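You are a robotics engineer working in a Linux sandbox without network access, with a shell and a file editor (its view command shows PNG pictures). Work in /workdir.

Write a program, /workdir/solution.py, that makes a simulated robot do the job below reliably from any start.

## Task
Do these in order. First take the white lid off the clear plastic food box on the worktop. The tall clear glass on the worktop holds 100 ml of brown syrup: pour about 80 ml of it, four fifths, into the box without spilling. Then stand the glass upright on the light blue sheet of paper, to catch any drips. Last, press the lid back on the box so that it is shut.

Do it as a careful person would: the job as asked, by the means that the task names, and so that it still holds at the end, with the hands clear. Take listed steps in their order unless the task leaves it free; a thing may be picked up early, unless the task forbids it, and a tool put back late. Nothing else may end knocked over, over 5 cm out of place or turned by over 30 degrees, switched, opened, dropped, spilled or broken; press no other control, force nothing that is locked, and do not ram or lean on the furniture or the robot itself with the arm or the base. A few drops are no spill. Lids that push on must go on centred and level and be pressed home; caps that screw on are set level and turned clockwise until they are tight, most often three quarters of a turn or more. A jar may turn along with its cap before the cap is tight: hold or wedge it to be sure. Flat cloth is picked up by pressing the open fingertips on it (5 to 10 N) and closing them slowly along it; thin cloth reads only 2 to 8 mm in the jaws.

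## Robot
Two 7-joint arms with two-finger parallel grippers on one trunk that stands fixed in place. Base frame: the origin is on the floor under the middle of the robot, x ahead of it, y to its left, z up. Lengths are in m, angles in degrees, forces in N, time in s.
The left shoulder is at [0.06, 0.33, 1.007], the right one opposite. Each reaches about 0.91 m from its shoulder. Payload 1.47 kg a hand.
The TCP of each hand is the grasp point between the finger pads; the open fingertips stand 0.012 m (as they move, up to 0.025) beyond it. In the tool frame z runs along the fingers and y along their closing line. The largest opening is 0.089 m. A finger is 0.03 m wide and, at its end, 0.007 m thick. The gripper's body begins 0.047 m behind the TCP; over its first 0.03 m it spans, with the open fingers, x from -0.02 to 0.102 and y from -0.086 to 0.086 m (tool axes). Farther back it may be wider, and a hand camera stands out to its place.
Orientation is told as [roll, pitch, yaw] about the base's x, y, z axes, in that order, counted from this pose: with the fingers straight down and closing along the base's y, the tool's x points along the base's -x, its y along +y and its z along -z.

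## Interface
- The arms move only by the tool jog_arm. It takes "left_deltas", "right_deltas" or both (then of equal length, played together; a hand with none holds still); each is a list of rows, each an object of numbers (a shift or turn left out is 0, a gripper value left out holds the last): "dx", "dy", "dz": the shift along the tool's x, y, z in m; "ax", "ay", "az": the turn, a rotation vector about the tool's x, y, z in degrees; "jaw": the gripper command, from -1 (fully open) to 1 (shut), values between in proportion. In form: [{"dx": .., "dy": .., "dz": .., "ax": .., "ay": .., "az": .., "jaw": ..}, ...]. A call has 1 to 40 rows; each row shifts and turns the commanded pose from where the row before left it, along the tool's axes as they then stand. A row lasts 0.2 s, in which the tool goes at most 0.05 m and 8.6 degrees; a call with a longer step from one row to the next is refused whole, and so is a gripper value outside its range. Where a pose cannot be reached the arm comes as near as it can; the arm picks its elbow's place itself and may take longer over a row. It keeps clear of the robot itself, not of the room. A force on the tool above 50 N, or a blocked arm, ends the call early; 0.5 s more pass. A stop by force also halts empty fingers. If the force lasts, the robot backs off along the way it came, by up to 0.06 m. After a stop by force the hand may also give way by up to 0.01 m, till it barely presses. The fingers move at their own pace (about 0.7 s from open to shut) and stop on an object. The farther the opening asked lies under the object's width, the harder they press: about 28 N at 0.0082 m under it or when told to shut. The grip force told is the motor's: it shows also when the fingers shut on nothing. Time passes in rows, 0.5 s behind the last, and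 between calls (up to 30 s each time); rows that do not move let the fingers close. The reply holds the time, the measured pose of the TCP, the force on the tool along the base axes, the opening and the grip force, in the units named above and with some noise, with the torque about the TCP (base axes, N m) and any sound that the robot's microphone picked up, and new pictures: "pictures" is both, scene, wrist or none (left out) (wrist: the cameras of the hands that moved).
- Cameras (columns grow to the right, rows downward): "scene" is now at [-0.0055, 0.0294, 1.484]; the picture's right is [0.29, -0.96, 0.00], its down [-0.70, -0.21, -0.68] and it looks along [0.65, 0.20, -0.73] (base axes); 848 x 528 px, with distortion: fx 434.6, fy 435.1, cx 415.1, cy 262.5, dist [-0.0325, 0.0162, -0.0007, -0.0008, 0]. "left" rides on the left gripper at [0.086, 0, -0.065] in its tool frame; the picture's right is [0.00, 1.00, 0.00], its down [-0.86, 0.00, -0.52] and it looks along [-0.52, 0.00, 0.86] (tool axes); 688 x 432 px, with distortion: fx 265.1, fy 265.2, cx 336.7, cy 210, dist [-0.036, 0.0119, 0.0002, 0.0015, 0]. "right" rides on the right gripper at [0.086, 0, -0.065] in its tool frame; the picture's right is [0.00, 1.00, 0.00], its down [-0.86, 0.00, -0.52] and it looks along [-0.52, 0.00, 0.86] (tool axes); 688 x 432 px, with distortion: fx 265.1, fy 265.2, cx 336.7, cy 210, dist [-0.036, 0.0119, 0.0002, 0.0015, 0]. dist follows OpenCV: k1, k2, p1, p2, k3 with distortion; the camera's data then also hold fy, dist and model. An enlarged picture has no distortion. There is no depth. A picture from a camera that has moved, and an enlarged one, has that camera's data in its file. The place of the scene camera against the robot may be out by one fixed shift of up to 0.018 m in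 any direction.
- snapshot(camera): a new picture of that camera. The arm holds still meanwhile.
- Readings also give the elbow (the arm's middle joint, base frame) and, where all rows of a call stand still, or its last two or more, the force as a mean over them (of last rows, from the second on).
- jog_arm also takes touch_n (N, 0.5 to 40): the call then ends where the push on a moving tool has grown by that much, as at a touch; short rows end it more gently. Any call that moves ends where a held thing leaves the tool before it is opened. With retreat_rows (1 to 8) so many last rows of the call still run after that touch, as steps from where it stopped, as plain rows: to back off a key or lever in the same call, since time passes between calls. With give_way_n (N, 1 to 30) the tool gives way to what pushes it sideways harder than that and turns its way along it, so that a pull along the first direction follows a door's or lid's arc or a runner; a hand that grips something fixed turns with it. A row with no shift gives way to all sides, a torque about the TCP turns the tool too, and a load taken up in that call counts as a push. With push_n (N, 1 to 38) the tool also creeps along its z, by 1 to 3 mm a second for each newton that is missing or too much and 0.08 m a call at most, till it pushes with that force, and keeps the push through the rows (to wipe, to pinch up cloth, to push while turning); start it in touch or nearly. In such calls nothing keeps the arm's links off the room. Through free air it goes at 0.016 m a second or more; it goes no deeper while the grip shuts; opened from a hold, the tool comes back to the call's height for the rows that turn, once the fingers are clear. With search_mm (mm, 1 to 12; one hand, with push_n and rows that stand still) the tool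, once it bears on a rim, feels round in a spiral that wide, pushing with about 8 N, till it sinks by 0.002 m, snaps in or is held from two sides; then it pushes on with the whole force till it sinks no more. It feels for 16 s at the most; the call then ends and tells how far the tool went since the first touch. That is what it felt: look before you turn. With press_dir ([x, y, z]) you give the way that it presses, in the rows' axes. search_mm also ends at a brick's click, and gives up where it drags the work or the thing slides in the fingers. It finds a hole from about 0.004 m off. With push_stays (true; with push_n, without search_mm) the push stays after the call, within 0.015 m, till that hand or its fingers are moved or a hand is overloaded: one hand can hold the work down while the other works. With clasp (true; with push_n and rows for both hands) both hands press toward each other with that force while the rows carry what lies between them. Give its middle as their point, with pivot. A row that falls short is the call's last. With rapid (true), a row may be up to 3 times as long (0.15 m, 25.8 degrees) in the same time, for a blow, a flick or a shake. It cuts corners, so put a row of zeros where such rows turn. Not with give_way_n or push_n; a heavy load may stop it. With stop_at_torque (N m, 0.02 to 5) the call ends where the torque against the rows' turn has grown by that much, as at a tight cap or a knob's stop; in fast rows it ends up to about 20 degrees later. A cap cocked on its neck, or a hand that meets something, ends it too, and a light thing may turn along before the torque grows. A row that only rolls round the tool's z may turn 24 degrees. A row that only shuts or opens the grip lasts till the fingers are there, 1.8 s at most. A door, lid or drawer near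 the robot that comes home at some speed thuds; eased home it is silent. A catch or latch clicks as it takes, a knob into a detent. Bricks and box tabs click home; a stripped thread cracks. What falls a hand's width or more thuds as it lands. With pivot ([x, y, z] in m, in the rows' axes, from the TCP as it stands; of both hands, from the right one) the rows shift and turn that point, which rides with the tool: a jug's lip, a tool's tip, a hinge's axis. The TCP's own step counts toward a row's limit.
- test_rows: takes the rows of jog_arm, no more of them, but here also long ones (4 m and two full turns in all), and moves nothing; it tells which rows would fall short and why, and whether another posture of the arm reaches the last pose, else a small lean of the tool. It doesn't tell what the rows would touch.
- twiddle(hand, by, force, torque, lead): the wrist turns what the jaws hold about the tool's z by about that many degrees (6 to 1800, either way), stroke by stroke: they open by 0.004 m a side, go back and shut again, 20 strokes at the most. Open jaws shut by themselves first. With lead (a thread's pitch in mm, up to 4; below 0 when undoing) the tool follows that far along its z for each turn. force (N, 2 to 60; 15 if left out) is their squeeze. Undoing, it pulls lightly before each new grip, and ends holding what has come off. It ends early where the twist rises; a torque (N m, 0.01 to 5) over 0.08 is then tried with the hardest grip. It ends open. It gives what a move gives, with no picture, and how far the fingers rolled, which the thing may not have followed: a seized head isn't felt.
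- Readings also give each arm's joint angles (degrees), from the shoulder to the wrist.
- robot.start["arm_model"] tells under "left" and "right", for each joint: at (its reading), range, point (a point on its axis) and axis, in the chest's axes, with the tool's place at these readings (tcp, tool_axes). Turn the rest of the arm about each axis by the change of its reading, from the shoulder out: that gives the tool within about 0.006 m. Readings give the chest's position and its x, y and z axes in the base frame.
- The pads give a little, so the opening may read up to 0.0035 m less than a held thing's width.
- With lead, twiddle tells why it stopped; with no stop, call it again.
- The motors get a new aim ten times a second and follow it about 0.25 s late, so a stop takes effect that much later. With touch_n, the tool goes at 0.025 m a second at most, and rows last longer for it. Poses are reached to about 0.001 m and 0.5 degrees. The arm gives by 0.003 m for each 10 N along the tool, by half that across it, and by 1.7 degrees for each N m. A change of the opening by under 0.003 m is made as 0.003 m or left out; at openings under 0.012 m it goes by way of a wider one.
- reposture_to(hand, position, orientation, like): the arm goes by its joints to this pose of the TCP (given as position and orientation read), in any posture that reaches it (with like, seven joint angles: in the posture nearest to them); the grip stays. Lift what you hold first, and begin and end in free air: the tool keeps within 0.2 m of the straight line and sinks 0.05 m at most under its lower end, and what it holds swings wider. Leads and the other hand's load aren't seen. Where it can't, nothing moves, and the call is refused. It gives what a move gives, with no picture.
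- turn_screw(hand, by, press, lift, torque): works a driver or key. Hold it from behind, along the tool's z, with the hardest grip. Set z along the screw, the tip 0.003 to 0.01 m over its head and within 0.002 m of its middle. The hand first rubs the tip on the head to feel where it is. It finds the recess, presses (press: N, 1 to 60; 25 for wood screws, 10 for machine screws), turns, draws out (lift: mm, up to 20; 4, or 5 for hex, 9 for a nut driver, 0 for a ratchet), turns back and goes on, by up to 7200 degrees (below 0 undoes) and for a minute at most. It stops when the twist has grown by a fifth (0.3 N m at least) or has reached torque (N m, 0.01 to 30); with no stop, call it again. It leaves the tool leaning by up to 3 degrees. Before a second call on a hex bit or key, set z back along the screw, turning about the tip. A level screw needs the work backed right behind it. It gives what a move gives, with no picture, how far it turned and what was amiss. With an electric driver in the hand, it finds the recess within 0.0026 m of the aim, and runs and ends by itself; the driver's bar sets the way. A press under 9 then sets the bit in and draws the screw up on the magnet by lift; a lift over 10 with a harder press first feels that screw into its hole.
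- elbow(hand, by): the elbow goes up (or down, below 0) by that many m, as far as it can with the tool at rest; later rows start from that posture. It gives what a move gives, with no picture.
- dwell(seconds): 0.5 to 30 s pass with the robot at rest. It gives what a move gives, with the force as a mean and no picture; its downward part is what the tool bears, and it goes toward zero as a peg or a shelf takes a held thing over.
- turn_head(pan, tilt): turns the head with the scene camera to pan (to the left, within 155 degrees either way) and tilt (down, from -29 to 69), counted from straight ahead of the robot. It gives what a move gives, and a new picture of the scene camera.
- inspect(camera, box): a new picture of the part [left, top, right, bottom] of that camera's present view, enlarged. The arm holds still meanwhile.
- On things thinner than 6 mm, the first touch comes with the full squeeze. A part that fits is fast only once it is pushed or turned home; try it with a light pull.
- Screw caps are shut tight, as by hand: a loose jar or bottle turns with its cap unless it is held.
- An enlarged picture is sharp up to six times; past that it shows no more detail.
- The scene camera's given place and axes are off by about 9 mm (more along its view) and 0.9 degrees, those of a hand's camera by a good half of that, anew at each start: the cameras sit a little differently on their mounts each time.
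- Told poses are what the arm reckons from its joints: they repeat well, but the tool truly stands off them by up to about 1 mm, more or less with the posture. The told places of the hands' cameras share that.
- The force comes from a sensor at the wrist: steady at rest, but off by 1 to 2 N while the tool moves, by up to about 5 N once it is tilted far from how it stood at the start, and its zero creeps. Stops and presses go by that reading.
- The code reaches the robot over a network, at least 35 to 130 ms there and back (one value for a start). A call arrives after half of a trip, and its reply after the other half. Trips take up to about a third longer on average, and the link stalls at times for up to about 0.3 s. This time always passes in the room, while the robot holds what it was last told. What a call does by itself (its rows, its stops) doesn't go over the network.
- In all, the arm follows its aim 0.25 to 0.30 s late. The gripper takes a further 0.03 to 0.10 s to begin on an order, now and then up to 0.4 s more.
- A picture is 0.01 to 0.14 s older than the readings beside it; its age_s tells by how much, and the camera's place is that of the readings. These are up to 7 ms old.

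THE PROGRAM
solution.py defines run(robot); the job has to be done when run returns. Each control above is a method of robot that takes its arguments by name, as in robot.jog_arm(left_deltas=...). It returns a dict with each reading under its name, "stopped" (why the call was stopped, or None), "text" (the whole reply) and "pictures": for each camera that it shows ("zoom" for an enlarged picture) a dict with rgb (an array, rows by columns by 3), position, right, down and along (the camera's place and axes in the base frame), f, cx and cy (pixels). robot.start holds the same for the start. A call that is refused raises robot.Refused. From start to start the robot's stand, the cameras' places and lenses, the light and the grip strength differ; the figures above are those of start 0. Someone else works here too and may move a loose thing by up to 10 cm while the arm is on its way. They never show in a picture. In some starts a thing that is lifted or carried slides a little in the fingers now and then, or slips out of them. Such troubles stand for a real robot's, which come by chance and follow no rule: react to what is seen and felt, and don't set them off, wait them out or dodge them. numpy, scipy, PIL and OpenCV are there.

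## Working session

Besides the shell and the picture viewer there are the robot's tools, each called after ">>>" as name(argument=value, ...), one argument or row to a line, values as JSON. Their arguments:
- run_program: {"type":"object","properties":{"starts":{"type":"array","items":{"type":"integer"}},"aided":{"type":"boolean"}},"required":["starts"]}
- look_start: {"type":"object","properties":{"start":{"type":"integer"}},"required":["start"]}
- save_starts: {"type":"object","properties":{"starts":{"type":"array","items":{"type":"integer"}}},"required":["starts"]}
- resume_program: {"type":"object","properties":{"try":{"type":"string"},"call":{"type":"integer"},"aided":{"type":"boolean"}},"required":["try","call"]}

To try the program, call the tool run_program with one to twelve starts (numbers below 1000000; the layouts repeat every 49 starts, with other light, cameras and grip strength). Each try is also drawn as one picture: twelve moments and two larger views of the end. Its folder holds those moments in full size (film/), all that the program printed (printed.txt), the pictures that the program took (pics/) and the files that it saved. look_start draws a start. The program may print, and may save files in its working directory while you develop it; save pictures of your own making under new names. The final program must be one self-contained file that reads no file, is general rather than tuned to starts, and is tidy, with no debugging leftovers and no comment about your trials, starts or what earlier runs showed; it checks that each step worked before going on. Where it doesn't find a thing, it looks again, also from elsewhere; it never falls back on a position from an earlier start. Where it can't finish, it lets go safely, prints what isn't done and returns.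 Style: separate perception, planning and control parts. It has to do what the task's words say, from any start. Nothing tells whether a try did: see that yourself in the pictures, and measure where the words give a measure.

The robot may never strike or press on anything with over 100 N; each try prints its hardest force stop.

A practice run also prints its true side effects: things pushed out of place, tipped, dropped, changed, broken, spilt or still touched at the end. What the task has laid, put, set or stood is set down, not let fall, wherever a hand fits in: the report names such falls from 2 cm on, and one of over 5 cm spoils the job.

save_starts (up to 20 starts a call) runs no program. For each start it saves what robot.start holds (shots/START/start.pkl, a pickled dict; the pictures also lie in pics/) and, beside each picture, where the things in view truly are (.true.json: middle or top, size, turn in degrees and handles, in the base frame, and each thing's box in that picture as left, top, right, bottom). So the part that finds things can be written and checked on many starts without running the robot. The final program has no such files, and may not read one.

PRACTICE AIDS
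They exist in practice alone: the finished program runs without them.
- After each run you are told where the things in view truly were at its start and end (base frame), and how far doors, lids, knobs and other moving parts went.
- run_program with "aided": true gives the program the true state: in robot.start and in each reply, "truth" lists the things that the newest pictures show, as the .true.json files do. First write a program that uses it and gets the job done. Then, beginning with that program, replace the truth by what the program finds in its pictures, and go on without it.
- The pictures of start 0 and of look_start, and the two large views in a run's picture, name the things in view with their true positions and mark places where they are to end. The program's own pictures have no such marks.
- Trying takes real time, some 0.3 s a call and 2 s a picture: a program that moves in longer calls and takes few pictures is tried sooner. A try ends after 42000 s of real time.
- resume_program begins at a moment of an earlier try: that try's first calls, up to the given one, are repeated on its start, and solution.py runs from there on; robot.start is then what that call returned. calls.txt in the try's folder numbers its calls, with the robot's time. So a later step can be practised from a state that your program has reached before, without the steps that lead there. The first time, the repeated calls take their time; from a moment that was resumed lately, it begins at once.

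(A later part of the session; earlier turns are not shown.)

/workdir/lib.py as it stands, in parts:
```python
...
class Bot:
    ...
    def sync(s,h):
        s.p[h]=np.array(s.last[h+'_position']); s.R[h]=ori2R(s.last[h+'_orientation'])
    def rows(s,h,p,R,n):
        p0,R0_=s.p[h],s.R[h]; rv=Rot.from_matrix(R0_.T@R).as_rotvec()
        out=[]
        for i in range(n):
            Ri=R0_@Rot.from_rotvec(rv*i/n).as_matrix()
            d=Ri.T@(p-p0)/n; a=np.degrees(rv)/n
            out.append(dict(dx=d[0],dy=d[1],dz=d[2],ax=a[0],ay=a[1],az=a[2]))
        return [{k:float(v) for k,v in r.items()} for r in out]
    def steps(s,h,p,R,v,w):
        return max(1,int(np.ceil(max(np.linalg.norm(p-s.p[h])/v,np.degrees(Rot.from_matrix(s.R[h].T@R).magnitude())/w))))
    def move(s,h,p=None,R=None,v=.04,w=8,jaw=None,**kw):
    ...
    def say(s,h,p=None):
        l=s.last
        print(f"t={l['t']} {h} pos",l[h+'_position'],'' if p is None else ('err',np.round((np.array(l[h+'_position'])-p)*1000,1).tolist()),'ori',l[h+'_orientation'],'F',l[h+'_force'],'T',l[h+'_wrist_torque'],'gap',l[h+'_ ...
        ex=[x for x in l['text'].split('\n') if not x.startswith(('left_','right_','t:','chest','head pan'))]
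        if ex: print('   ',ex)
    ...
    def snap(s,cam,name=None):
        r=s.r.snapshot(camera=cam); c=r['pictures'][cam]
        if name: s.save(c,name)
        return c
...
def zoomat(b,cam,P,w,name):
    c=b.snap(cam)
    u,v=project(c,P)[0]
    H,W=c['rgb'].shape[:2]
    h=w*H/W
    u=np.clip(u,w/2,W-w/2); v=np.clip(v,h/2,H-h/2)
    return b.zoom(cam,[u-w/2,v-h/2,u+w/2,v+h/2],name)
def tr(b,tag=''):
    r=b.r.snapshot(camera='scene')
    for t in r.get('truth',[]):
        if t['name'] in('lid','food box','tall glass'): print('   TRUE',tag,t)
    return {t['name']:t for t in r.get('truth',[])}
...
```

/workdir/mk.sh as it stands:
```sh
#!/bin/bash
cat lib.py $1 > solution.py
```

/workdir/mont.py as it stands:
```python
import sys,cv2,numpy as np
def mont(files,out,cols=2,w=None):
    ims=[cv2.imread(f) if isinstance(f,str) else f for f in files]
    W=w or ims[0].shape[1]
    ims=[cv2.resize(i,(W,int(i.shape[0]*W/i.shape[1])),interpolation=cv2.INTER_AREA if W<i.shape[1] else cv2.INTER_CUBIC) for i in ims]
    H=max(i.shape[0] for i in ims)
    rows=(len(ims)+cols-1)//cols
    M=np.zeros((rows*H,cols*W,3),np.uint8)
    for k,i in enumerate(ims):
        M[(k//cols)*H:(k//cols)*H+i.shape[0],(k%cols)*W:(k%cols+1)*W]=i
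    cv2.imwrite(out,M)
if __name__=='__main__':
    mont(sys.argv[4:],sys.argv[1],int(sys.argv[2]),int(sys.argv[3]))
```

```bash
cd /workdir/runs/009_start4; grep -v "joints allow" printed.txt | grep -v "tall glass" | grep -v "'food box'" | cut -c1-200 | head -42; python3 ../../mont.py /tmp/m.png 2 848 l0.png l1.png l2.png l3.png s4.png s8.png
```

```text
t=3.6 right pos [0.465, -0.0603, 1.0725] ('err', [0.0, -0.3, -0.5]) ori [-0.1, 65.9, -90.1] F [-0.1, 1.4, 1.4] T [-0.28, -0.03, -0.01] gap 0.0887 0.1 J [18.4, -9.3, -8.1, 129.0, 71.9, 69.2, -114.2] st
t=5.0 right pos [0.4644, -0.0291, 0.9376] ('err', [-0.6, 0.9, 0.1]) ori [0.1, 65.9, -89.8] F [-0.8, 1.1, 1.1] T [-0.24, -0.06, -0.09] gap 0.0887 0.0 J [20.6, 5.4, -5.3, 133.5, 84.7, 62.5, -134.3] stop
t=7.4 right pos [0.4647, 0.0357, 0.9381] ('err', [-0.3, 0.7, 0.6]) ori [0.1, 65.8, -89.8] F [-0.7, 1.3, 1.2] T [-0.23, -0.07, -0.09] gap 0.0887 0.1 J [25.3, 8.9, -0.5, 128.9, 90.7, 56.0, -132.7] stop 
t=9.1 right pos [0.4646, 0.0355, 0.9381]  ori [0.0, 66.2, -89.9] F [-0.3, 1.4, 1.1] T [-0.29, -0.03, -0.08] gap 0.078 27.6 J [25.1, 9.1, -0.5, 129.0, 91.0, 56.4, -133.1] stop None
   TRUE  {'name': 'lid', 'centre': [0.464, 0.1, 0.973], 'size': [0.17, 0.098, 0.017], 'yaw': -90.0, 'tilt': 0, 'foot_top_z': [0.965, 0.982]}
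t=11.3 left pos [0.4651, 0.3003, 1.073] ('err', [0.1, 0.3, 0.0]) ori [0.1, 69.9, 89.9] F [-0.2, -0.1, -0.1] T [-0.02, -0.02, 0.02] gap 0.0887 0.0 J [-17.6, 0.6, -10.7, 118.3, 58.0, 103.1, -127.8] stop
t=12.4 left pos [0.4651, 0.3004, 1.0731]  ori [0.1, 69.9, 89.9] F [-0.2, -0.1, -0.4] T [-0.04, -0.01, 0.02] gap 0.0639 0.0 J [-17.6, 0.6, -10.7, 118.3, 58.0, 103.2, -127.8] stop None
t=13.8 left pos [0.4645, 0.2349, 0.955] ('err', [-0.5, -0.8, -0.6]) ori [0.2, 70.0, 89.9] F [0.1, 0.4, -0.4] T [-0.07, 0.0, -0.02] gap 0.0639 0.0 J [-12.5, 6.5, -5.9, 130.6, 63.5, 87.8, -139.9] stop N
t=16.5 left pos [0.4646, 0.2046, 0.9558] ('err', [-0.4, -1.1, 0.2]) ori [0.1, 69.9, 89.9] F [-0.1, 0.3, -0.2] T [-0.05, -0.01, 0.0] gap 0.0639 0.1 J [-10.1, 4.9, -3.7, 132.6, 66.5, 84.5, -138.9] stop 
t=17.6 left pos [0.4649, 0.2051, 0.9557]  ori [0.1, 69.9, 89.8] F [-0.1, 0.9, -0.1] T [-0.08, 0.06, -0.08] gap 0.05 25.1 J [-10.1, 5.0, -3.7, 132.5, 66.4, 84.5, -138.9] stop None
   TRUE  {'name': 'lid', 'centre': [0.465, 0.1, 0.973], 'size': [0.17, 0.098, 0.017], 'yaw': -90.0, 'tilt': 0, 'foot_top_z': [0.965, 0.982]}
t=18.5 left pos [0.4653, 0.2059, 0.9555] ('err', [0.3, -1.4, 0.3]) ori [0.1, 69.9, 89.8] F [-0.5, -1.4, -0.2] T [-0.06, 0.0, -0.06] gap 0.05 25.6 J [-10.2, 5.1, -3.8, 132.3, 66.3, 84.7, -138.9] stop N
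RF [0.3, 2.3, 1.4] [-0.28, -0.02, -0.13]
   TRUE  {'name': 'lid', 'centre': [0.465, 0.101, 0.973], 'size': [0.17, 0.098, 0.017], 'yaw': -90.0, 'tilt': 0, 'foot_top_z': [0.965, 0.982]}
t=19.4 left pos [0.4649, 0.2069, 0.9553] ('err', [-0.1, -2.0, 0.3]) ori [0.1, 70.0, 89.8] F [-0.1, -3.5, 1.8] T [-0.1, 0.05, -0.03] gap 0.05 25.1 J [-10.3, 5.2, -3.9, 132.3, 66.3, 84.8, -139.0] stop N
RF [0.1, 3.8, 1.7] [-0.34, -0.03, -0.12]
   TRUE  {'name': 'lid', 'centre': [0.464, 0.102, 0.973], 'size': [0.17, 0.098, 0.017], 'yaw': -90.0, 'tilt': 0, 'foot_top_z': [0.965, 0.982]}
t=20.3 left pos [0.465, 0.2074, 0.9552] ('err', [0.0, -3.1, 0.3]) ori [0.1, 70.1, 89.7] F [-0.1, -4.5, 1.9] T [-0.15, 0.04, -0.02] gap 0.05 25.8 J [-10.4, 5.3, -3.9, 132.3, 66.3, 85.0, -139.1] stop No
RF [0.1, 4.2, 1.9] [-0.34, -0.03, -0.11]
   TRUE  {'name': 'lid', 'centre': [0.464, 0.102, 0.974], 'size': [0.17, 0.098, 0.017], 'yaw': -90.0, 'tilt': 0, 'foot_top_z': [0.965, 0.982]}
t=21.1 left pos [0.4642, 0.2083, 0.9555] ('err', [-0.8, -3.9, 0.5]) ori [0.1, 70.0, 89.7] F [-0.3, -5.7, 0.1] T [-0.06, -0.01, 0.04] gap 0.05 25.7 J [-10.5, 5.2, -4.0, 132.3, 66.1, 85.1, -139.1] stop 
RF [0.0, 6.6, 1.4] [-0.32, -0.03, -0.18]
   TRUE  {'name': 'lid', 'centre': [0.464, 0.104, 0.974], 'size': [0.17, 0.098, 0.017], 'yaw': -90.0, 'tilt': 0, 'foot_top_z': [0.965, 0.982]}
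t=22.1 left pos [0.4639, 0.2095, 0.9553] ('err', [-1.1, -4.3, -0.0]) ori [0.1, 70.1, 89.8] F [-0.5, -6.4, 0.1] T [0.02, -0.06, -0.01] gap 0.05 25.0 J [-10.6, 5.2, -4.1, 132.4, 66.1, 85.2, -139.2] stop
RF [0.3, 7.7, 1.4] [-0.44, -0.03, -0.11]
   TRUE  {'name': 'lid', 'centre': [0.463, 0.104, 0.974], 'size': [0.17, 0.098, 0.017], 'yaw': -90.0, 'tilt': 0, 'foot_top_z': [0.965, 0.982]}
t=23.0 left pos [0.4639, 0.21, 0.9553] ('err', [-1.1, -5.4, -0.5]) ori [0.1, 70.1, 89.9] F [-0.6, -8.1, 0.5] T [0.05, -0.05, 0.08] gap 0.05 25.2 J [-10.6, 5.1, -4.1, 132.5, 66.1, 85.1, -139.2] stop No
RF [0.1, 8.7, 2.1] [-0.39, 0.01, -0.12]
   TRUE  {'name': 'lid', 'centre': [0.464, 0.105, 0.974], 'size': [0.17, 0.098, 0.017], 'yaw': -90.0, 'tilt': 0, 'foot_top_z': [0.965, 0.982]}
t=23.9 left pos [0.4632, 0.2109, 0.9555] ('err', [-1.8, -6.0, -0.9]) ori [0.2, 70.0, 90.0] F [-0.2, -8.7, -0.2] T [0.05, -0.06, 0.01] gap 0.05 25.1 J [-10.7, 5.0, -4.2, 132.5, 66.0, 85.2, -139.1] stop
RF [-0.3, 10.3, 2.0] [-0.37, 0.0, -0.15]
   TRUE  {'name': 'lid', 'centre': [0.463, 0.106, 0.974], 'size': [0.17, 0.098, 0.017], 'yaw': -90.0, 'tilt': 0, 'foot_top_z': [0.965, 0.982]}
t=24.7 left pos [0.4632, 0.2118, 0.9563] ('err', [-1.8, -6.5, -0.9]) ori [0.2, 69.9, 90.0] F [-0.4, -10.8, -0.9] T [0.15, -0.05, 0.12] gap 0.05 25.3 J [-10.8, 4.9, -4.2, 132.4, 65.7, 85.3, -139.0] sto
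RF [-0.2, 12.2, 2.3] [-0.34, 0.0, -0.3]
   TRUE  {'name': 'lid', 'centre': [0.463, 0.107, 0.974], 'size': [0.17, 0.098, 0.017], 'yaw': -90.0, 'tilt': 0, 'foot_top_z': [0.966, 0.983]}
```

View /tmp/m.png

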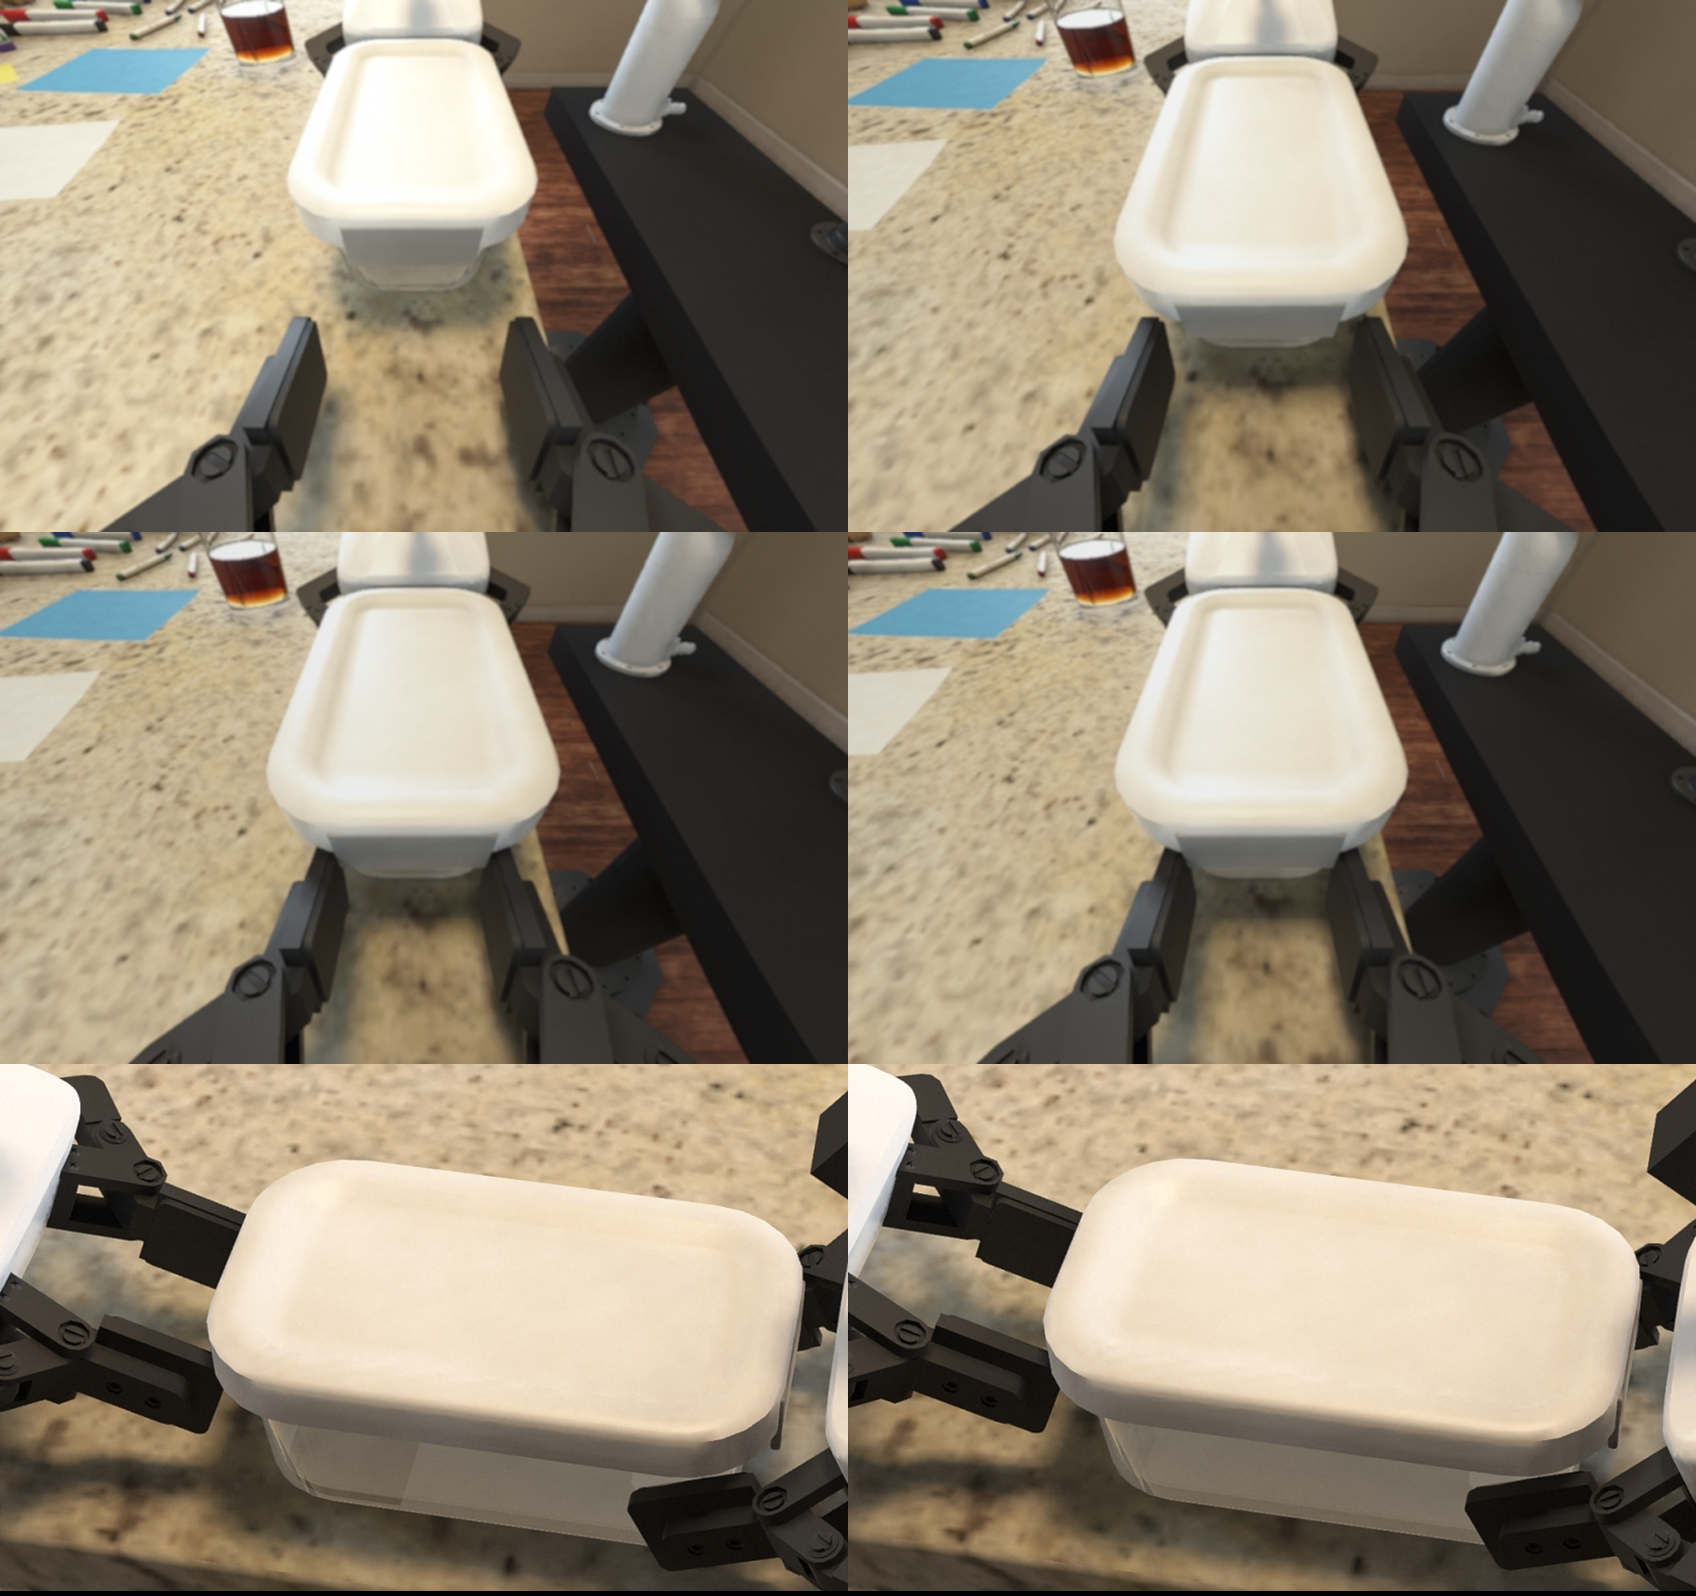

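```bash
cd /workdir; cat > e6.py <<'E'
def run(robot):
    b=Bot(robot)
    L=np.array([.465,.1,.973])
    p0=b.p['left'].copy()
    for k in range(1,14):
        b.move('left',p0+[0,.003*k,.0003*k],v=.003)
        print('RF',b.last['right_force'],b.last['right_wrist_torque'],b.last['right_position'])
        tr(b)
        if k%4==0: zoomat(b,'scene',L+[0,.06,0],120,f's{k}')
        if abs(b.last['left_force'][1])>36: break
    b.snap('left','l3')
E
./mk.sh e6.py; tail -1 runs/009_start4/calls.txt
```

```text
36 25.0 s snapshot
```

>>> resume_program(
  try="009_start4",
  call=36,
  aided=true,
)

```text
start 4: the program ran to its end; ended at 38 s after 31 calls; force stops 0; side effects: food box is still touched; food box/cap is still touched; picture: runs/010_start4/film.png
truly, at the start (base frame, m): food box middle [0.465, 0.1, 0.944], turned -90.0 degrees; tall glass middle [0.62, -0.12, 0.989], turned -90.0 degrees; craft paper middle [0.785, -0.12, 0.914], its own corners [[0.713, -0.058, 0.914], [0.705, -0.172, 0.916], [0.857, -0.182, 0.914], [0.864, -0.069, 0.914]], 100% lying open; lid middle [0.465, 0.1, 0.973], turned -90.0 degrees
truly, at the end (base frame, m): food box middle [0.458, 0.123, 0.948], turned -90.0 degrees; tall glass middle [0.62, -0.12, 0.989], turned -90.0 degrees; craft paper middle [0.785, -0.12, 0.914], its own corners [[0.713, -0.058, 0.914], [0.705, -0.172, 0.916], [0.857, -0.182, 0.914], [0.864, -0.069, 0.914]], 100% lying open; lid middle [0.458, 0.123, 0.977], turned -90.0 degrees; middle cupboard drawer middle [0.693, 0.0, 0.79], slid to 0.0 (shut 0.0, open 0.575); note paper middle [0.785, 0.05, 0.914], its own corners [[0.711, 0.094, 0.914], [0.72, -0.006, 0.916], [0.859, 0.006, 0.914], [0.85, 0.106,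 0.914]], 100% lying open; crayon middle [0.692, -0.26, 0.918], turned -78.0 degrees; top left drawer unit drawer middle [0.693, 0.5, 0.789], slid to 0.0 (shut 0.0, open 0.575); yarn tassel middle [0.773, 0.476, 0.917]; yarn tassel middle [0.772, 0.495, 0.917]; glue stick middle [0.855, 0.347, 0.957], turned -142.0 degrees; glue middle [0.855, 0.347, 0.984], slid to 0.008 (shut 0.0, open 0.02); glue stick knob middle [0.854, 0.347, 0.92], turned to 720.0 degrees (shut 0.0, open 1800.0); yarn tassel middle [0.774, 0.506, 0.916]; crayon middle [0.75, -0.255, 0.918], turned -69.0 degrees; yarn tassel middle [0.774, 0.518, 0.916]
truly, parts that move: middle cupboard drawer slides from 0 (shut) to 575 (open) mm: 0 at the start, 0 to 0 on the way, 0 at the end; glue slides from 0 (shut) to 20 (open) mm: 8 at the start, 8 to 8 on the way, 8 at the end; top left drawer unit drawer slides from 0 (shut) to 575 (open) mm: 0 at the start, 0 to 0 on the way, 0 at the end; glue stick knob turns from 0 (shut) to 1800 (open) degrees: 720 at the start, 720 to 720 on the way, 720 at the end
, 1.064]}
   TRUE  {'name': 'lid', 'centre': [0.459, 0.119, 0.976], 'size': [0.17, 0.098, 0.017], 'yaw': -90.0, 'tilt': 0, 'foot_top_z': [0.967, 0.985]}
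t=35.9 left pos [0.4594, 0.2272, 0.957] ('err', [-4.0, -14.5, -2.0]) ori [1.0, 70.3, 89.4] F [-3.5, -31.7, -1.5] T [0.11, -0.1, 0.04] gap 0.05 25.3 J [-12.3, 6.1, -5.2, 130.9, 63.3, 88.3, -139.7] stop None
    ["left joints allow a turn about the tool's z of: [30.0, -310.0]"]
RF [2.9, 32.9, 1.7] [-0.77, 0.1, -0.63] [0.4592, 0.0552, 0.9413]
   TRUE  {'name': 'food box', 'centre': [0.459, 0.12, 0.947], 'size': [0.162, 0.09, 0.061], 'yaw': -90.0, 'tilt': 1, 'foot_top_z': [0.915, 0.978]}
   TRUE  {'name': 'tall glass', 'centre': [0.62, -0.12, 0.989], 'size': [0.064, 0.062, 0.15], 'yaw': -90.0, 'tilt': 0, 'foot_top_z': [0.914, 1.064]}
   TRUE  {'name': 'lid', 'centre': [0.459, 0.12, 0.976], 'size': [0.17, 0.098, 0.017], 'yaw': -90.0, 'tilt': 1, 'foot_top_z': [0.966, 0.985]}
t=37.0 left pos [0.4584, 0.2292, 0.9575] ('err', [-5.0, -15.5, -1.8]) ori [1.1, 70.3, 89.4] F [-3.3, -34.4, -1.7] T [0.16, -0.09, 0.05] gap 0.05 24.8 J [-12.5, 6.0, -5.4, 130.9, 63.0, 88.6, -139.7] stop None
    ["left joints allow a turn about the tool's z of: [30.0, -310.0]"]
RF [2.7, 35.5, 1.9] [-0.76, 0.09, -0.73] [0.4583, 0.0568, 0.9418]
   TRUE  {'name': 'food box', 'centre': [0.458, 0.122, 0.947], 'size': [0.162, 0.09, 0.061], 'yaw': -90.0, 'tilt': 1, 'foot_top_z': [0.916, 0.979]}
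   TRUE  {'name': 'tall glass', 'centre': [0.62, -0.12, 0.989], 'size': [0.064, 0.062, 0.15], 'yaw': -90.0, 'tilt': 0, 'foot_top_z': [0.914, 1.064]}
   TRUE  {'name': 'lid', 'centre': [0.458, 0.122, 0.976], 'size': [0.17, 0.098, 0.017], 'yaw': -90.0, 'tilt': 1, 'foot_top_z': [0.967, 0.986]}
t=38.0 left pos [0.4584, 0.2309, 0.9579] ('err', [-5.0, -16.8, -1.7]) ori [1.1, 70.3, 89.5] F [-3.3, -36.2, -2.4] T [0.18, -0.1, 0.11] gap 0.05 24.9 J [-12.6, 6.1, -5.5, 130.7, 62.8, 88.8, -139.7] stop None
    ["left joints allow a turn about the tool's z of: [30.0, -310.0]"]
RF [2.8, 37.4, 2.3] [-0.73, 0.1, -0.74] [0.4581, 0.058, 0.9423]
   TRUE  {'name': 'food box', 'centre': [0.458, 0.123, 0.948], 'size': [0.162, 0.09, 0.061], 'yaw': -90.0, 'tilt': 1, 'foot_top_z': [0.916, 0.979]}
   TRUE  {'name': 'tall glass', 'centre': [0.62, -0.12, 0.989], 'size': [0.064, 0.062, 0.15], 'yaw': -90.0, 'tilt': 0, 'foot_top_z': [0.914, 1.064]}
   TRUE  {'name': 'lid', 'centre': [0.458, 0.123, 0.977], 'size': [0.17, 0.098, 0.017], 'yaw': -90.0, 'tilt': 1, 'foot_top_z': [0.967, 0.986]}
```

```bash
cd /workdir/runs/010_start4; grep -v "joints allow" printed.txt | grep -v "tall glass" | grep -v "'food box'" | cut -c1-170 | head -52; python3 ../../mont.py /tmp/m.png 2 848 s*[0-9].png l3.png
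```

```text
t=26.0 left pos [0.4628, 0.2129, 0.9561] ('err', [-0.6, -1.8, -0.2]) ori [0.2, 70.0, 90.0] F [-0.2, -12.8, -0.7] T [0.08, -0.06, 0.1] gap 0.05 25.6 J [-10.9, 5.0, -4.3, 1
RF [-0.2, 14.1, 2.1] [-0.4, 0.02, -0.26] [0.4626, 0.0431, 0.9386]
   TRUE  {'name': 'lid', 'centre': [0.462, 0.108, 0.974], 'size': [0.17, 0.098, 0.017], 'yaw': -90.0, 'tilt': 0, 'foot_top_z': [0.966, 0.983]}
t=27.1 left pos [0.4626, 0.2145, 0.9566] ('err', [-0.8, -3.2, 0.0]) ori [0.3, 70.1, 90.0] F [-0.7, -15.5, -0.4] T [0.16, -0.06, 0.25] gap 0.05 25.5 J [-11.0, 5.0, -4.4, 1
RF [0.2, 17.0, 1.9] [-0.51, 0.03, -0.5] [0.4622, 0.0446, 0.9394]
   TRUE  {'name': 'lid', 'centre': [0.462, 0.11, 0.975], 'size': [0.17, 0.098, 0.017], 'yaw': -90.0, 'tilt': 0, 'foot_top_z': [0.966, 0.983]}
t=28.1 left pos [0.462, 0.2158, 0.9563] ('err', [-1.4, -4.9, -0.6]) ori [0.4, 70.2, 90.0] F [-1.2, -18.1, -0.4] T [-0.02, -0.08, 0.11] gap 0.05 25.5 J [-11.2, 5.2, -4.5, 
RF [0.8, 19.5, 1.3] [-0.41, 0.05, -0.46] [0.4618, 0.0461, 0.9393]
   TRUE  {'name': 'lid', 'centre': [0.462, 0.111, 0.974], 'size': [0.17, 0.098, 0.017], 'yaw': -90.0, 'tilt': 0, 'foot_top_z': [0.966, 0.983]}
t=29.2 left pos [0.4616, 0.2174, 0.9568] ('err', [-1.8, -6.3, -0.4]) ori [0.4, 70.2, 89.9] F [-1.0, -20.0, -0.2] T [0.04, -0.09, 0.16] gap 0.05 24.8 J [-11.4, 5.2, -4.6, 
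RF [0.7, 21.3, 1.5] [-0.47, 0.07, -0.51] [0.4611, 0.0474, 0.9399]
   TRUE  {'name': 'lid', 'centre': [0.461, 0.113, 0.975], 'size': [0.17, 0.098, 0.017], 'yaw': -90.0, 'tilt': 0, 'foot_top_z': [0.966, 0.984]}
t=30.4 left pos [0.4612, 0.2187, 0.9567] ('err', [-2.2, -8.0, -0.8]) ori [0.5, 70.2, 89.8] F [-1.5, -22.2, -0.4] T [0.03, -0.08, 0.12] gap 0.05 25.4 J [-11.5, 5.4, -4.7, 
RF [1.0, 23.1, 1.2] [-0.53, 0.06, -0.54] [0.4607, 0.0487, 0.9399]
   TRUE  {'name': 'lid', 'centre': [0.461, 0.114, 0.975], 'size': [0.17, 0.098, 0.017], 'yaw': -90.0, 'tilt': 0, 'foot_top_z': [0.966, 0.984]}
t=31.5 left pos [0.461, 0.2206, 0.9573] ('err', [-2.4, -9.1, -0.5]) ori [0.6, 70.2, 89.6] F [-2.3, -24.5, -0.3] T [0.08, -0.1, 0.11] gap 0.05 25.2 J [-11.6, 5.6, -4.8, 13
RF [1.7, 25.4, 1.9] [-0.61, 0.07, -0.57] [0.4608, 0.05, 0.9404]
   TRUE  {'name': 'lid', 'centre': [0.46, 0.115, 0.976], 'size': [0.17, 0.098, 0.017], 'yaw': -90.0, 'tilt': 0, 'foot_top_z': [0.967, 0.984]}
t=32.5 left pos [0.46, 0.222, 0.9577] ('err', [-3.4, -10.7, -0.4]) ori [0.7, 70.3, 89.5] F [-2.6, -26.9, -1.7] T [0.14, -0.13, 0.09] gap 0.05 25.0 J [-11.8, 5.6, -4.9, 13
RF [2.0, 27.7, 1.9] [-0.62, 0.13, -0.53] [0.46, 0.0516, 0.9409]
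   TRUE  {'name': 'lid', 'centre': [0.46, 0.117, 0.976], 'size': [0.17, 0.098, 0.017], 'yaw': -90.0, 'tilt': 0, 'foot_top_z': [0.967, 0.985]}
t=33.6 left pos [0.4598, 0.2236, 0.9575] ('err', [-3.6, -12.1, -0.9]) ori [0.8, 70.3, 89.4] F [-3.2, -28.8, -1.8] T [0.03, -0.13, 0.06] gap 0.05 25.4 J [-12.0, 5.8, -5.0,
RF [2.5, 29.9, 1.6] [-0.65, 0.11, -0.57] [0.4597, 0.0529, 0.941]
   TRUE  {'name': 'lid', 'centre': [0.459, 0.118, 0.976], 'size': [0.17, 0.098, 0.017], 'yaw': -90.0, 'tilt': 0, 'foot_top_z': [0.967, 0.985]}
t=34.8 left pos [0.4596, 0.2249, 0.9574] ('err', [-3.8, -13.8, -1.3]) ori [0.9, 70.4, 89.3] F [-3.5, -30.7, -1.5] T [0.07, -0.12, 0.0] gap 0.05 24.5 J [-12.1, 6.0, -5.1, 
RF [2.7, 31.6, 1.4] [-0.71, 0.1, -0.65] [0.4593, 0.0542, 0.941]
   TRUE  {'name': 'lid', 'centre': [0.459, 0.119, 0.976], 'size': [0.17, 0.098, 0.017], 'yaw': -90.0, 'tilt': 0, 'foot_top_z': [0.967, 0.985]}
t=35.9 left pos [0.4594, 0.2272, 0.957] ('err', [-4.0, -14.5, -2.0]) ori [1.0, 70.3, 89.4] F [-3.5, -31.7, -1.5] T [0.11, -0.1, 0.04] gap 0.05 25.3 J [-12.3, 6.1, -5.2, 1
RF [2.9, 32.9, 1.7] [-0.77, 0.1, -0.63] [0.4592, 0.0552, 0.9413]
   TRUE  {'name': 'lid', 'centre': [0.459, 0.12, 0.976], 'size': [0.17, 0.098, 0.017], 'yaw': -90.0, 'tilt': 1, 'foot_top_z': [0.966, 0.985]}
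t=37.0 left pos [0.4584, 0.2292, 0.9575] ('err', [-5.0, -15.5, -1.8]) ori [1.1, 70.3, 89.4] F [-3.3, -34.4, -1.7] T [0.16, -0.09, 0.05] gap 0.05 24.8 J [-12.5, 6.0, -5.4,
RF [2.7, 35.5, 1.9] [-0.76, 0.09, -0.73] [0.4583, 0.0568, 0.9418]
   TRUE  {'name': 'lid', 'centre': [0.458, 0.122, 0.976], 'size': [0.17, 0.098, 0.017], 'yaw': -90.0, 'tilt': 1, 'foot_top_z': [0.967, 0.986]}
t=38.0 left pos [0.4584, 0.2309, 0.9579] ('err', [-5.0, -16.8, -1.7]) ori [1.1, 70.3, 89.5] F [-3.3, -36.2, -2.4] T [0.18, -0.1, 0.11] gap 0.05 24.9 J [-12.6, 6.1, -5.5, 
RF [2.8, 37.4, 2.3] [-0.73, 0.1, -0.74] [0.4581, 0.058, 0.9423]
   TRUE  {'name': 'lid', 'centre': [0.458, 0.123, 0.977], 'size': [0.17, 0.098, 0.017], 'yaw': -90.0, 'tilt': 1, 'foot_top_z': [0.967, 0.986]}
```

View /tmp/m.png

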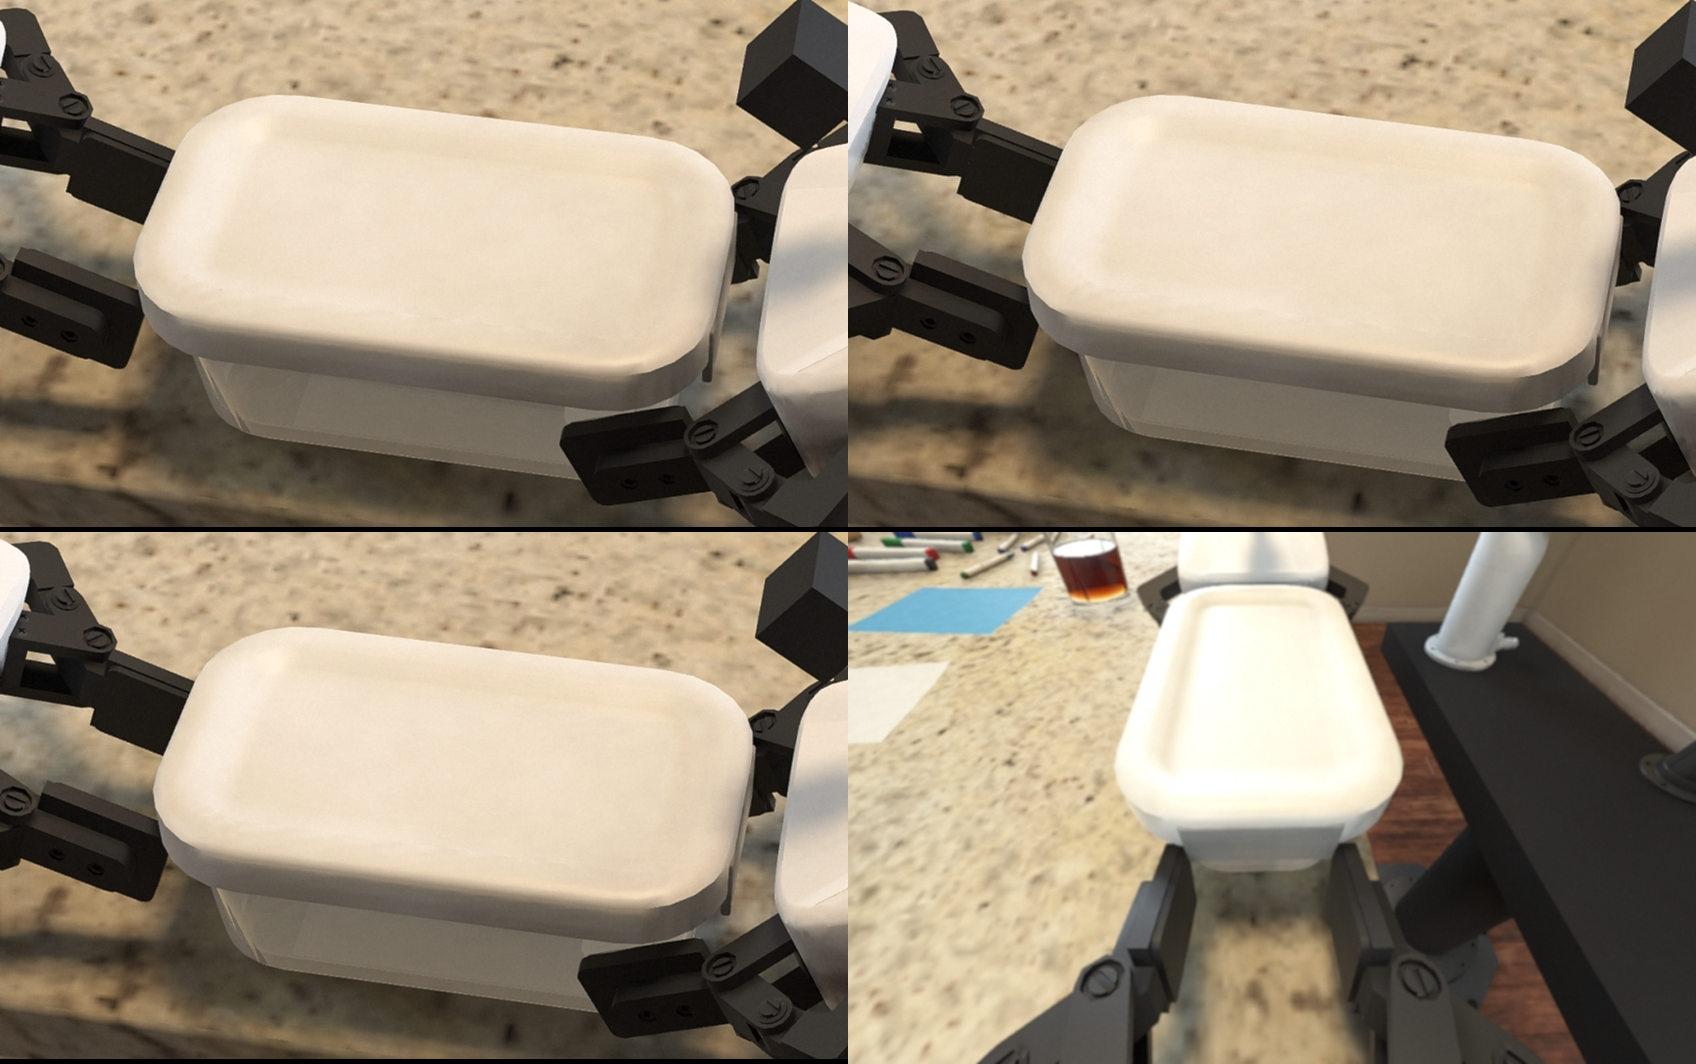

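```bash
cd /workdir; head -18 runs/009_start4/calls.txt; cat >> lib.py <<'E'
def both(b,pl=None,pr=None,Rl=None,Rr=None,v=.03,w=6,**kw):
    T={'left':(pl,Rl),'right':(pr,Rr)}
    T={h:(b.p[h] if p is None else np.array(p,float),b.R[h] if R is None else R) for h,(p,R) in T.items()}
    n=max(b.steps(h,*T[h],v,w) for h in T)
    b.last=b.r.jog_arm(**{h+'_deltas':b.rows(h,*T[h],n) for h in T},**kw)
    for h in T:
        b.p[h],b.R[h]=T[h]
        if b.last['stopped'] or 'push_n' in kw: b.sync(h)
    b.say('left',T['left'][0]);b.say('right',T['right'][0])
E
cat > e6.py <<'E'
def run(robot):
    b=Bot(robot)
    L=np.array([.465,.1,.973])
    both(b,b.p['left']+[0,0,.01],b.p['right']+[0,0,.01],v=.003)
    p0=b.p['left'].copy()
    for k in range(1,17):
        b.move('left',p0+[0,-.0002*k,.003*k],v=.003)
        print('RF',b.last['right_force'],b.last['right_wrist_torque'],b.last['right_position'])
        tr(b)
        if k%4==0: zoomat(b,'scene',L+[0,.0,0],200,f's{k:02d}')
        if abs(b.last['left_force'][2])>30: break
    b.snap('left','l3');b.snap('right','r3')
E
./mk.sh e6.py
```

```text
1 1.2 s turn_head
2 3.6 s reposture_to
3 5.0 s jog_arm
4 7.4 s jog_arm
5 9.1 s jog_arm
6 9.1 s snapshot
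7 11.3 s reposture_to
8 12.4 s jog_arm
9 13.8 s jog_arm
10 13.9 s snapshot
11 16.5 s jog_arm
12 16.6 s snapshot
13 17.6 s jog_arm
14 17.6 s snapshot
15 17.7 s snapshot
16 18.5 s jog_arm
17 18.6 s snapshot
18 19.4 s jog_arm
```

>>> resume_program(
  try="009_start4",
  call=15,
  aided=true,
)

```text
start 4: the program ran to its end; ended at 37 s after 43 calls; force stops 0; side effects: food box was pushed out of place; food box is still touched; food box/cap is still touched; picture: runs/011_start4/film.png
truly, at the start (base frame, m): food box middle [0.465, 0.1, 0.944], turned -90.0 degrees; tall glass middle [0.62, -0.12, 0.989], turned -90.0 degrees; craft paper middle [0.785, -0.12, 0.914], its own corners [[0.713, -0.058, 0.914], [0.705, -0.172, 0.916], [0.857, -0.182, 0.914], [0.864, -0.069, 0.914]], 100% lying open; lid middle [0.465, 0.1, 0.973], turned -90.0 degrees
truly, at the end (base frame, m): food box middle [0.464, 0.103, 0.973], turned -90.0 degrees; tall glass middle [0.62, -0.12, 0.989], turned -90.0 degrees; craft paper middle [0.785, -0.12, 0.914], its own corners [[0.713, -0.058, 0.914], [0.705, -0.172, 0.916], [0.857, -0.182, 0.914], [0.864, -0.069, 0.914]], 100% lying open; lid middle [0.464, 0.093, 1.001], turned -90.0 degrees; middle cupboard drawer middle [0.693, 0.0, 0.79], slid to 0.0 (shut 0.0, open 0.575); note paper middle [0.785, 0.05, 0.914], its own corners [[0.711, 0.094, 0.914], [0.72, -0.006, 0.916], [0.859, 0.006, 0.914], [0.85, 0.106, 0.914]], 100% lying open; crayon middle [0.75, -0.255, 0.918], turned -69.0 degrees; glue middle [0.855, 0.347, 0.984], slid to 0.008 (shut 0.0, open 0.02); glue stick middle [0.855, 0.347, 0.957], turned -142.0 degrees; yarn tassel middle [0.773, 0.476, 0.917]; glue stick knob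 middle [0.854, 0.347, 0.92], turned to 720.0 degrees (shut 0.0, open 1800.0); yarn tassel middle [0.772, 0.495, 0.917]; top left drawer unit drawer middle [0.693, 0.5, 0.789], slid to 0.0 (shut 0.0, open 0.575); yarn tassel middle [0.774, 0.506, 0.916]; crayon middle [0.808, -0.25, 0.918], turned -104.0 degrees
truly, parts that move: middle cupboard drawer slides from 0 (shut) to 575 (open) mm: 0 at the start, 0 to 0 on the way, 0 at the end; glue slides from 0 (shut) to 20 (open) mm: 8 at the start, 8 to 8 on the way, 8 at the end; top left drawer unit drawer slides from 0 (shut) to 575 (open) mm: 0 at the start, 0 to 0 on the way, 0 at the end; glue stick knob turns from 0 (shut) to 1800 (open) degrees: 720 at the start, 720 to 720 on the way, 720 at the end
   TRUE  {'name': 'lid', 'centre': [0.464, 0.095, 0.998], 'size': [0.17, 0.098, 0.017], 'yaw': -90.0, 'tilt': 15, 'foot_top_z': [0.967, 1.028]}
t=34.9 left pos [0.464, 0.2005, 1.005] ('err', [-1.0, -1.8, -2.4]) ori [-0.3, 70.0, 89.5] F [0.1, -4.5, -5.0] T [0.19, -0.01, 0.03] gap 0.05 25.1 J [-10.0, -0.9, -3.6, 131.4, 66.0, 87.1, -132.4] stop None
    ["left joints allow a turn about the tool's z of: [40.0, -300.0]"]
RF [-0.6, 6.1, 5.2] [-0.23, -0.04, -0.14] [0.4641, 0.0381, 0.9494]
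   TRUE  {'name': 'food box', 'centre': [0.464, 0.102, 0.971], 'size': [0.162, 0.09, 0.061], 'yaw': -90.0, 'tilt': 16, 'foot_top_z': [0.919, 1.023]}
   TRUE  {'name': 'tall glass', 'centre': [0.62, -0.12, 0.989], 'size': [0.064, 0.062, 0.15], 'yaw': -90.0, 'tilt': 0, 'foot_top_z': [0.914, 1.064]}
   TRUE  {'name': 'lid', 'centre': [0.464, 0.094, 0.999], 'size': [0.17, 0.098, 0.017], 'yaw': -90.0, 'tilt': 16, 'foot_top_z': [0.967, 1.031]}
t=36.0 left pos [0.4638, 0.1997, 1.0076] ('err', [-1.2, -2.4, -2.8]) ori [-0.3, 70.0, 89.5] F [0.2, -4.7, -4.9] T [0.24, -0.01, 0.05] gap 0.05 25.8 J [-10.0, -1.2, -3.6, 131.3, 66.0, 87.2, -132.0] stop None
    ["left joints allow a turn about the tool's z of: [40.0, -300.0]"]
RF [-0.8, 6.5, 5.4] [-0.24, -0.06, -0.16] [0.464, 0.0384, 0.9496]
   TRUE  {'name': 'food box', 'centre': [0.464, 0.102, 0.972], 'size': [0.162, 0.09, 0.061], 'yaw': -90.0, 'tilt': 17, 'foot_top_z': [0.919, 1.025]}
   TRUE  {'name': 'tall glass', 'centre': [0.62, -0.12, 0.989], 'size': [0.064, 0.062, 0.15], 'yaw': -90.0, 'tilt': 0, 'foot_top_z': [0.914, 1.064]}
   TRUE  {'name': 'lid', 'centre': [0.464, 0.094, 1.0], 'size': [0.17, 0.098, 0.017], 'yaw': -90.0, 'tilt': 17, 'foot_top_z': [0.966, 1.033]}
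t=37.0 left pos [0.4637, 0.1995, 1.0101] ('err', [-1.3, -2.4, -3.3]) ori [-0.2, 70.0, 89.5] F [0.0, -5.9, -5.3] T [0.27, -0.02, 0.08] gap 0.05 25.0 J [-10.0, -1.5, -3.6, 131.2, 65.9, 87.3, -131.7] stop None
    ["left joints allow a turn about the tool's z of: [40.0, -300.0]"]
RF [-0.5, 7.1, 5.8] [-0.26, -0.04, -0.14] [0.4643, 0.0387, 0.9498]
   TRUE  {'name': 'food box', 'centre': [0.464, 0.103, 0.973], 'size': [0.162, 0.09, 0.061], 'yaw': -90.0, 'tilt': 18, 'foot_top_z': [0.919, 1.028]}
   TRUE  {'name': 'tall glass', 'centre': [0.62, -0.12, 0.989], 'size': [0.064, 0.062, 0.15], 'yaw': -90.0, 'tilt': 0, 'foot_top_z': [0.914, 1.064]}
   TRUE  {'name': 'lid', 'centre': [0.464, 0.093, 1.001], 'size': [0.17, 0.098, 0.017], 'yaw': -90.0, 'tilt': 18, 'foot_top_z': [0.966, 1.036]}
```

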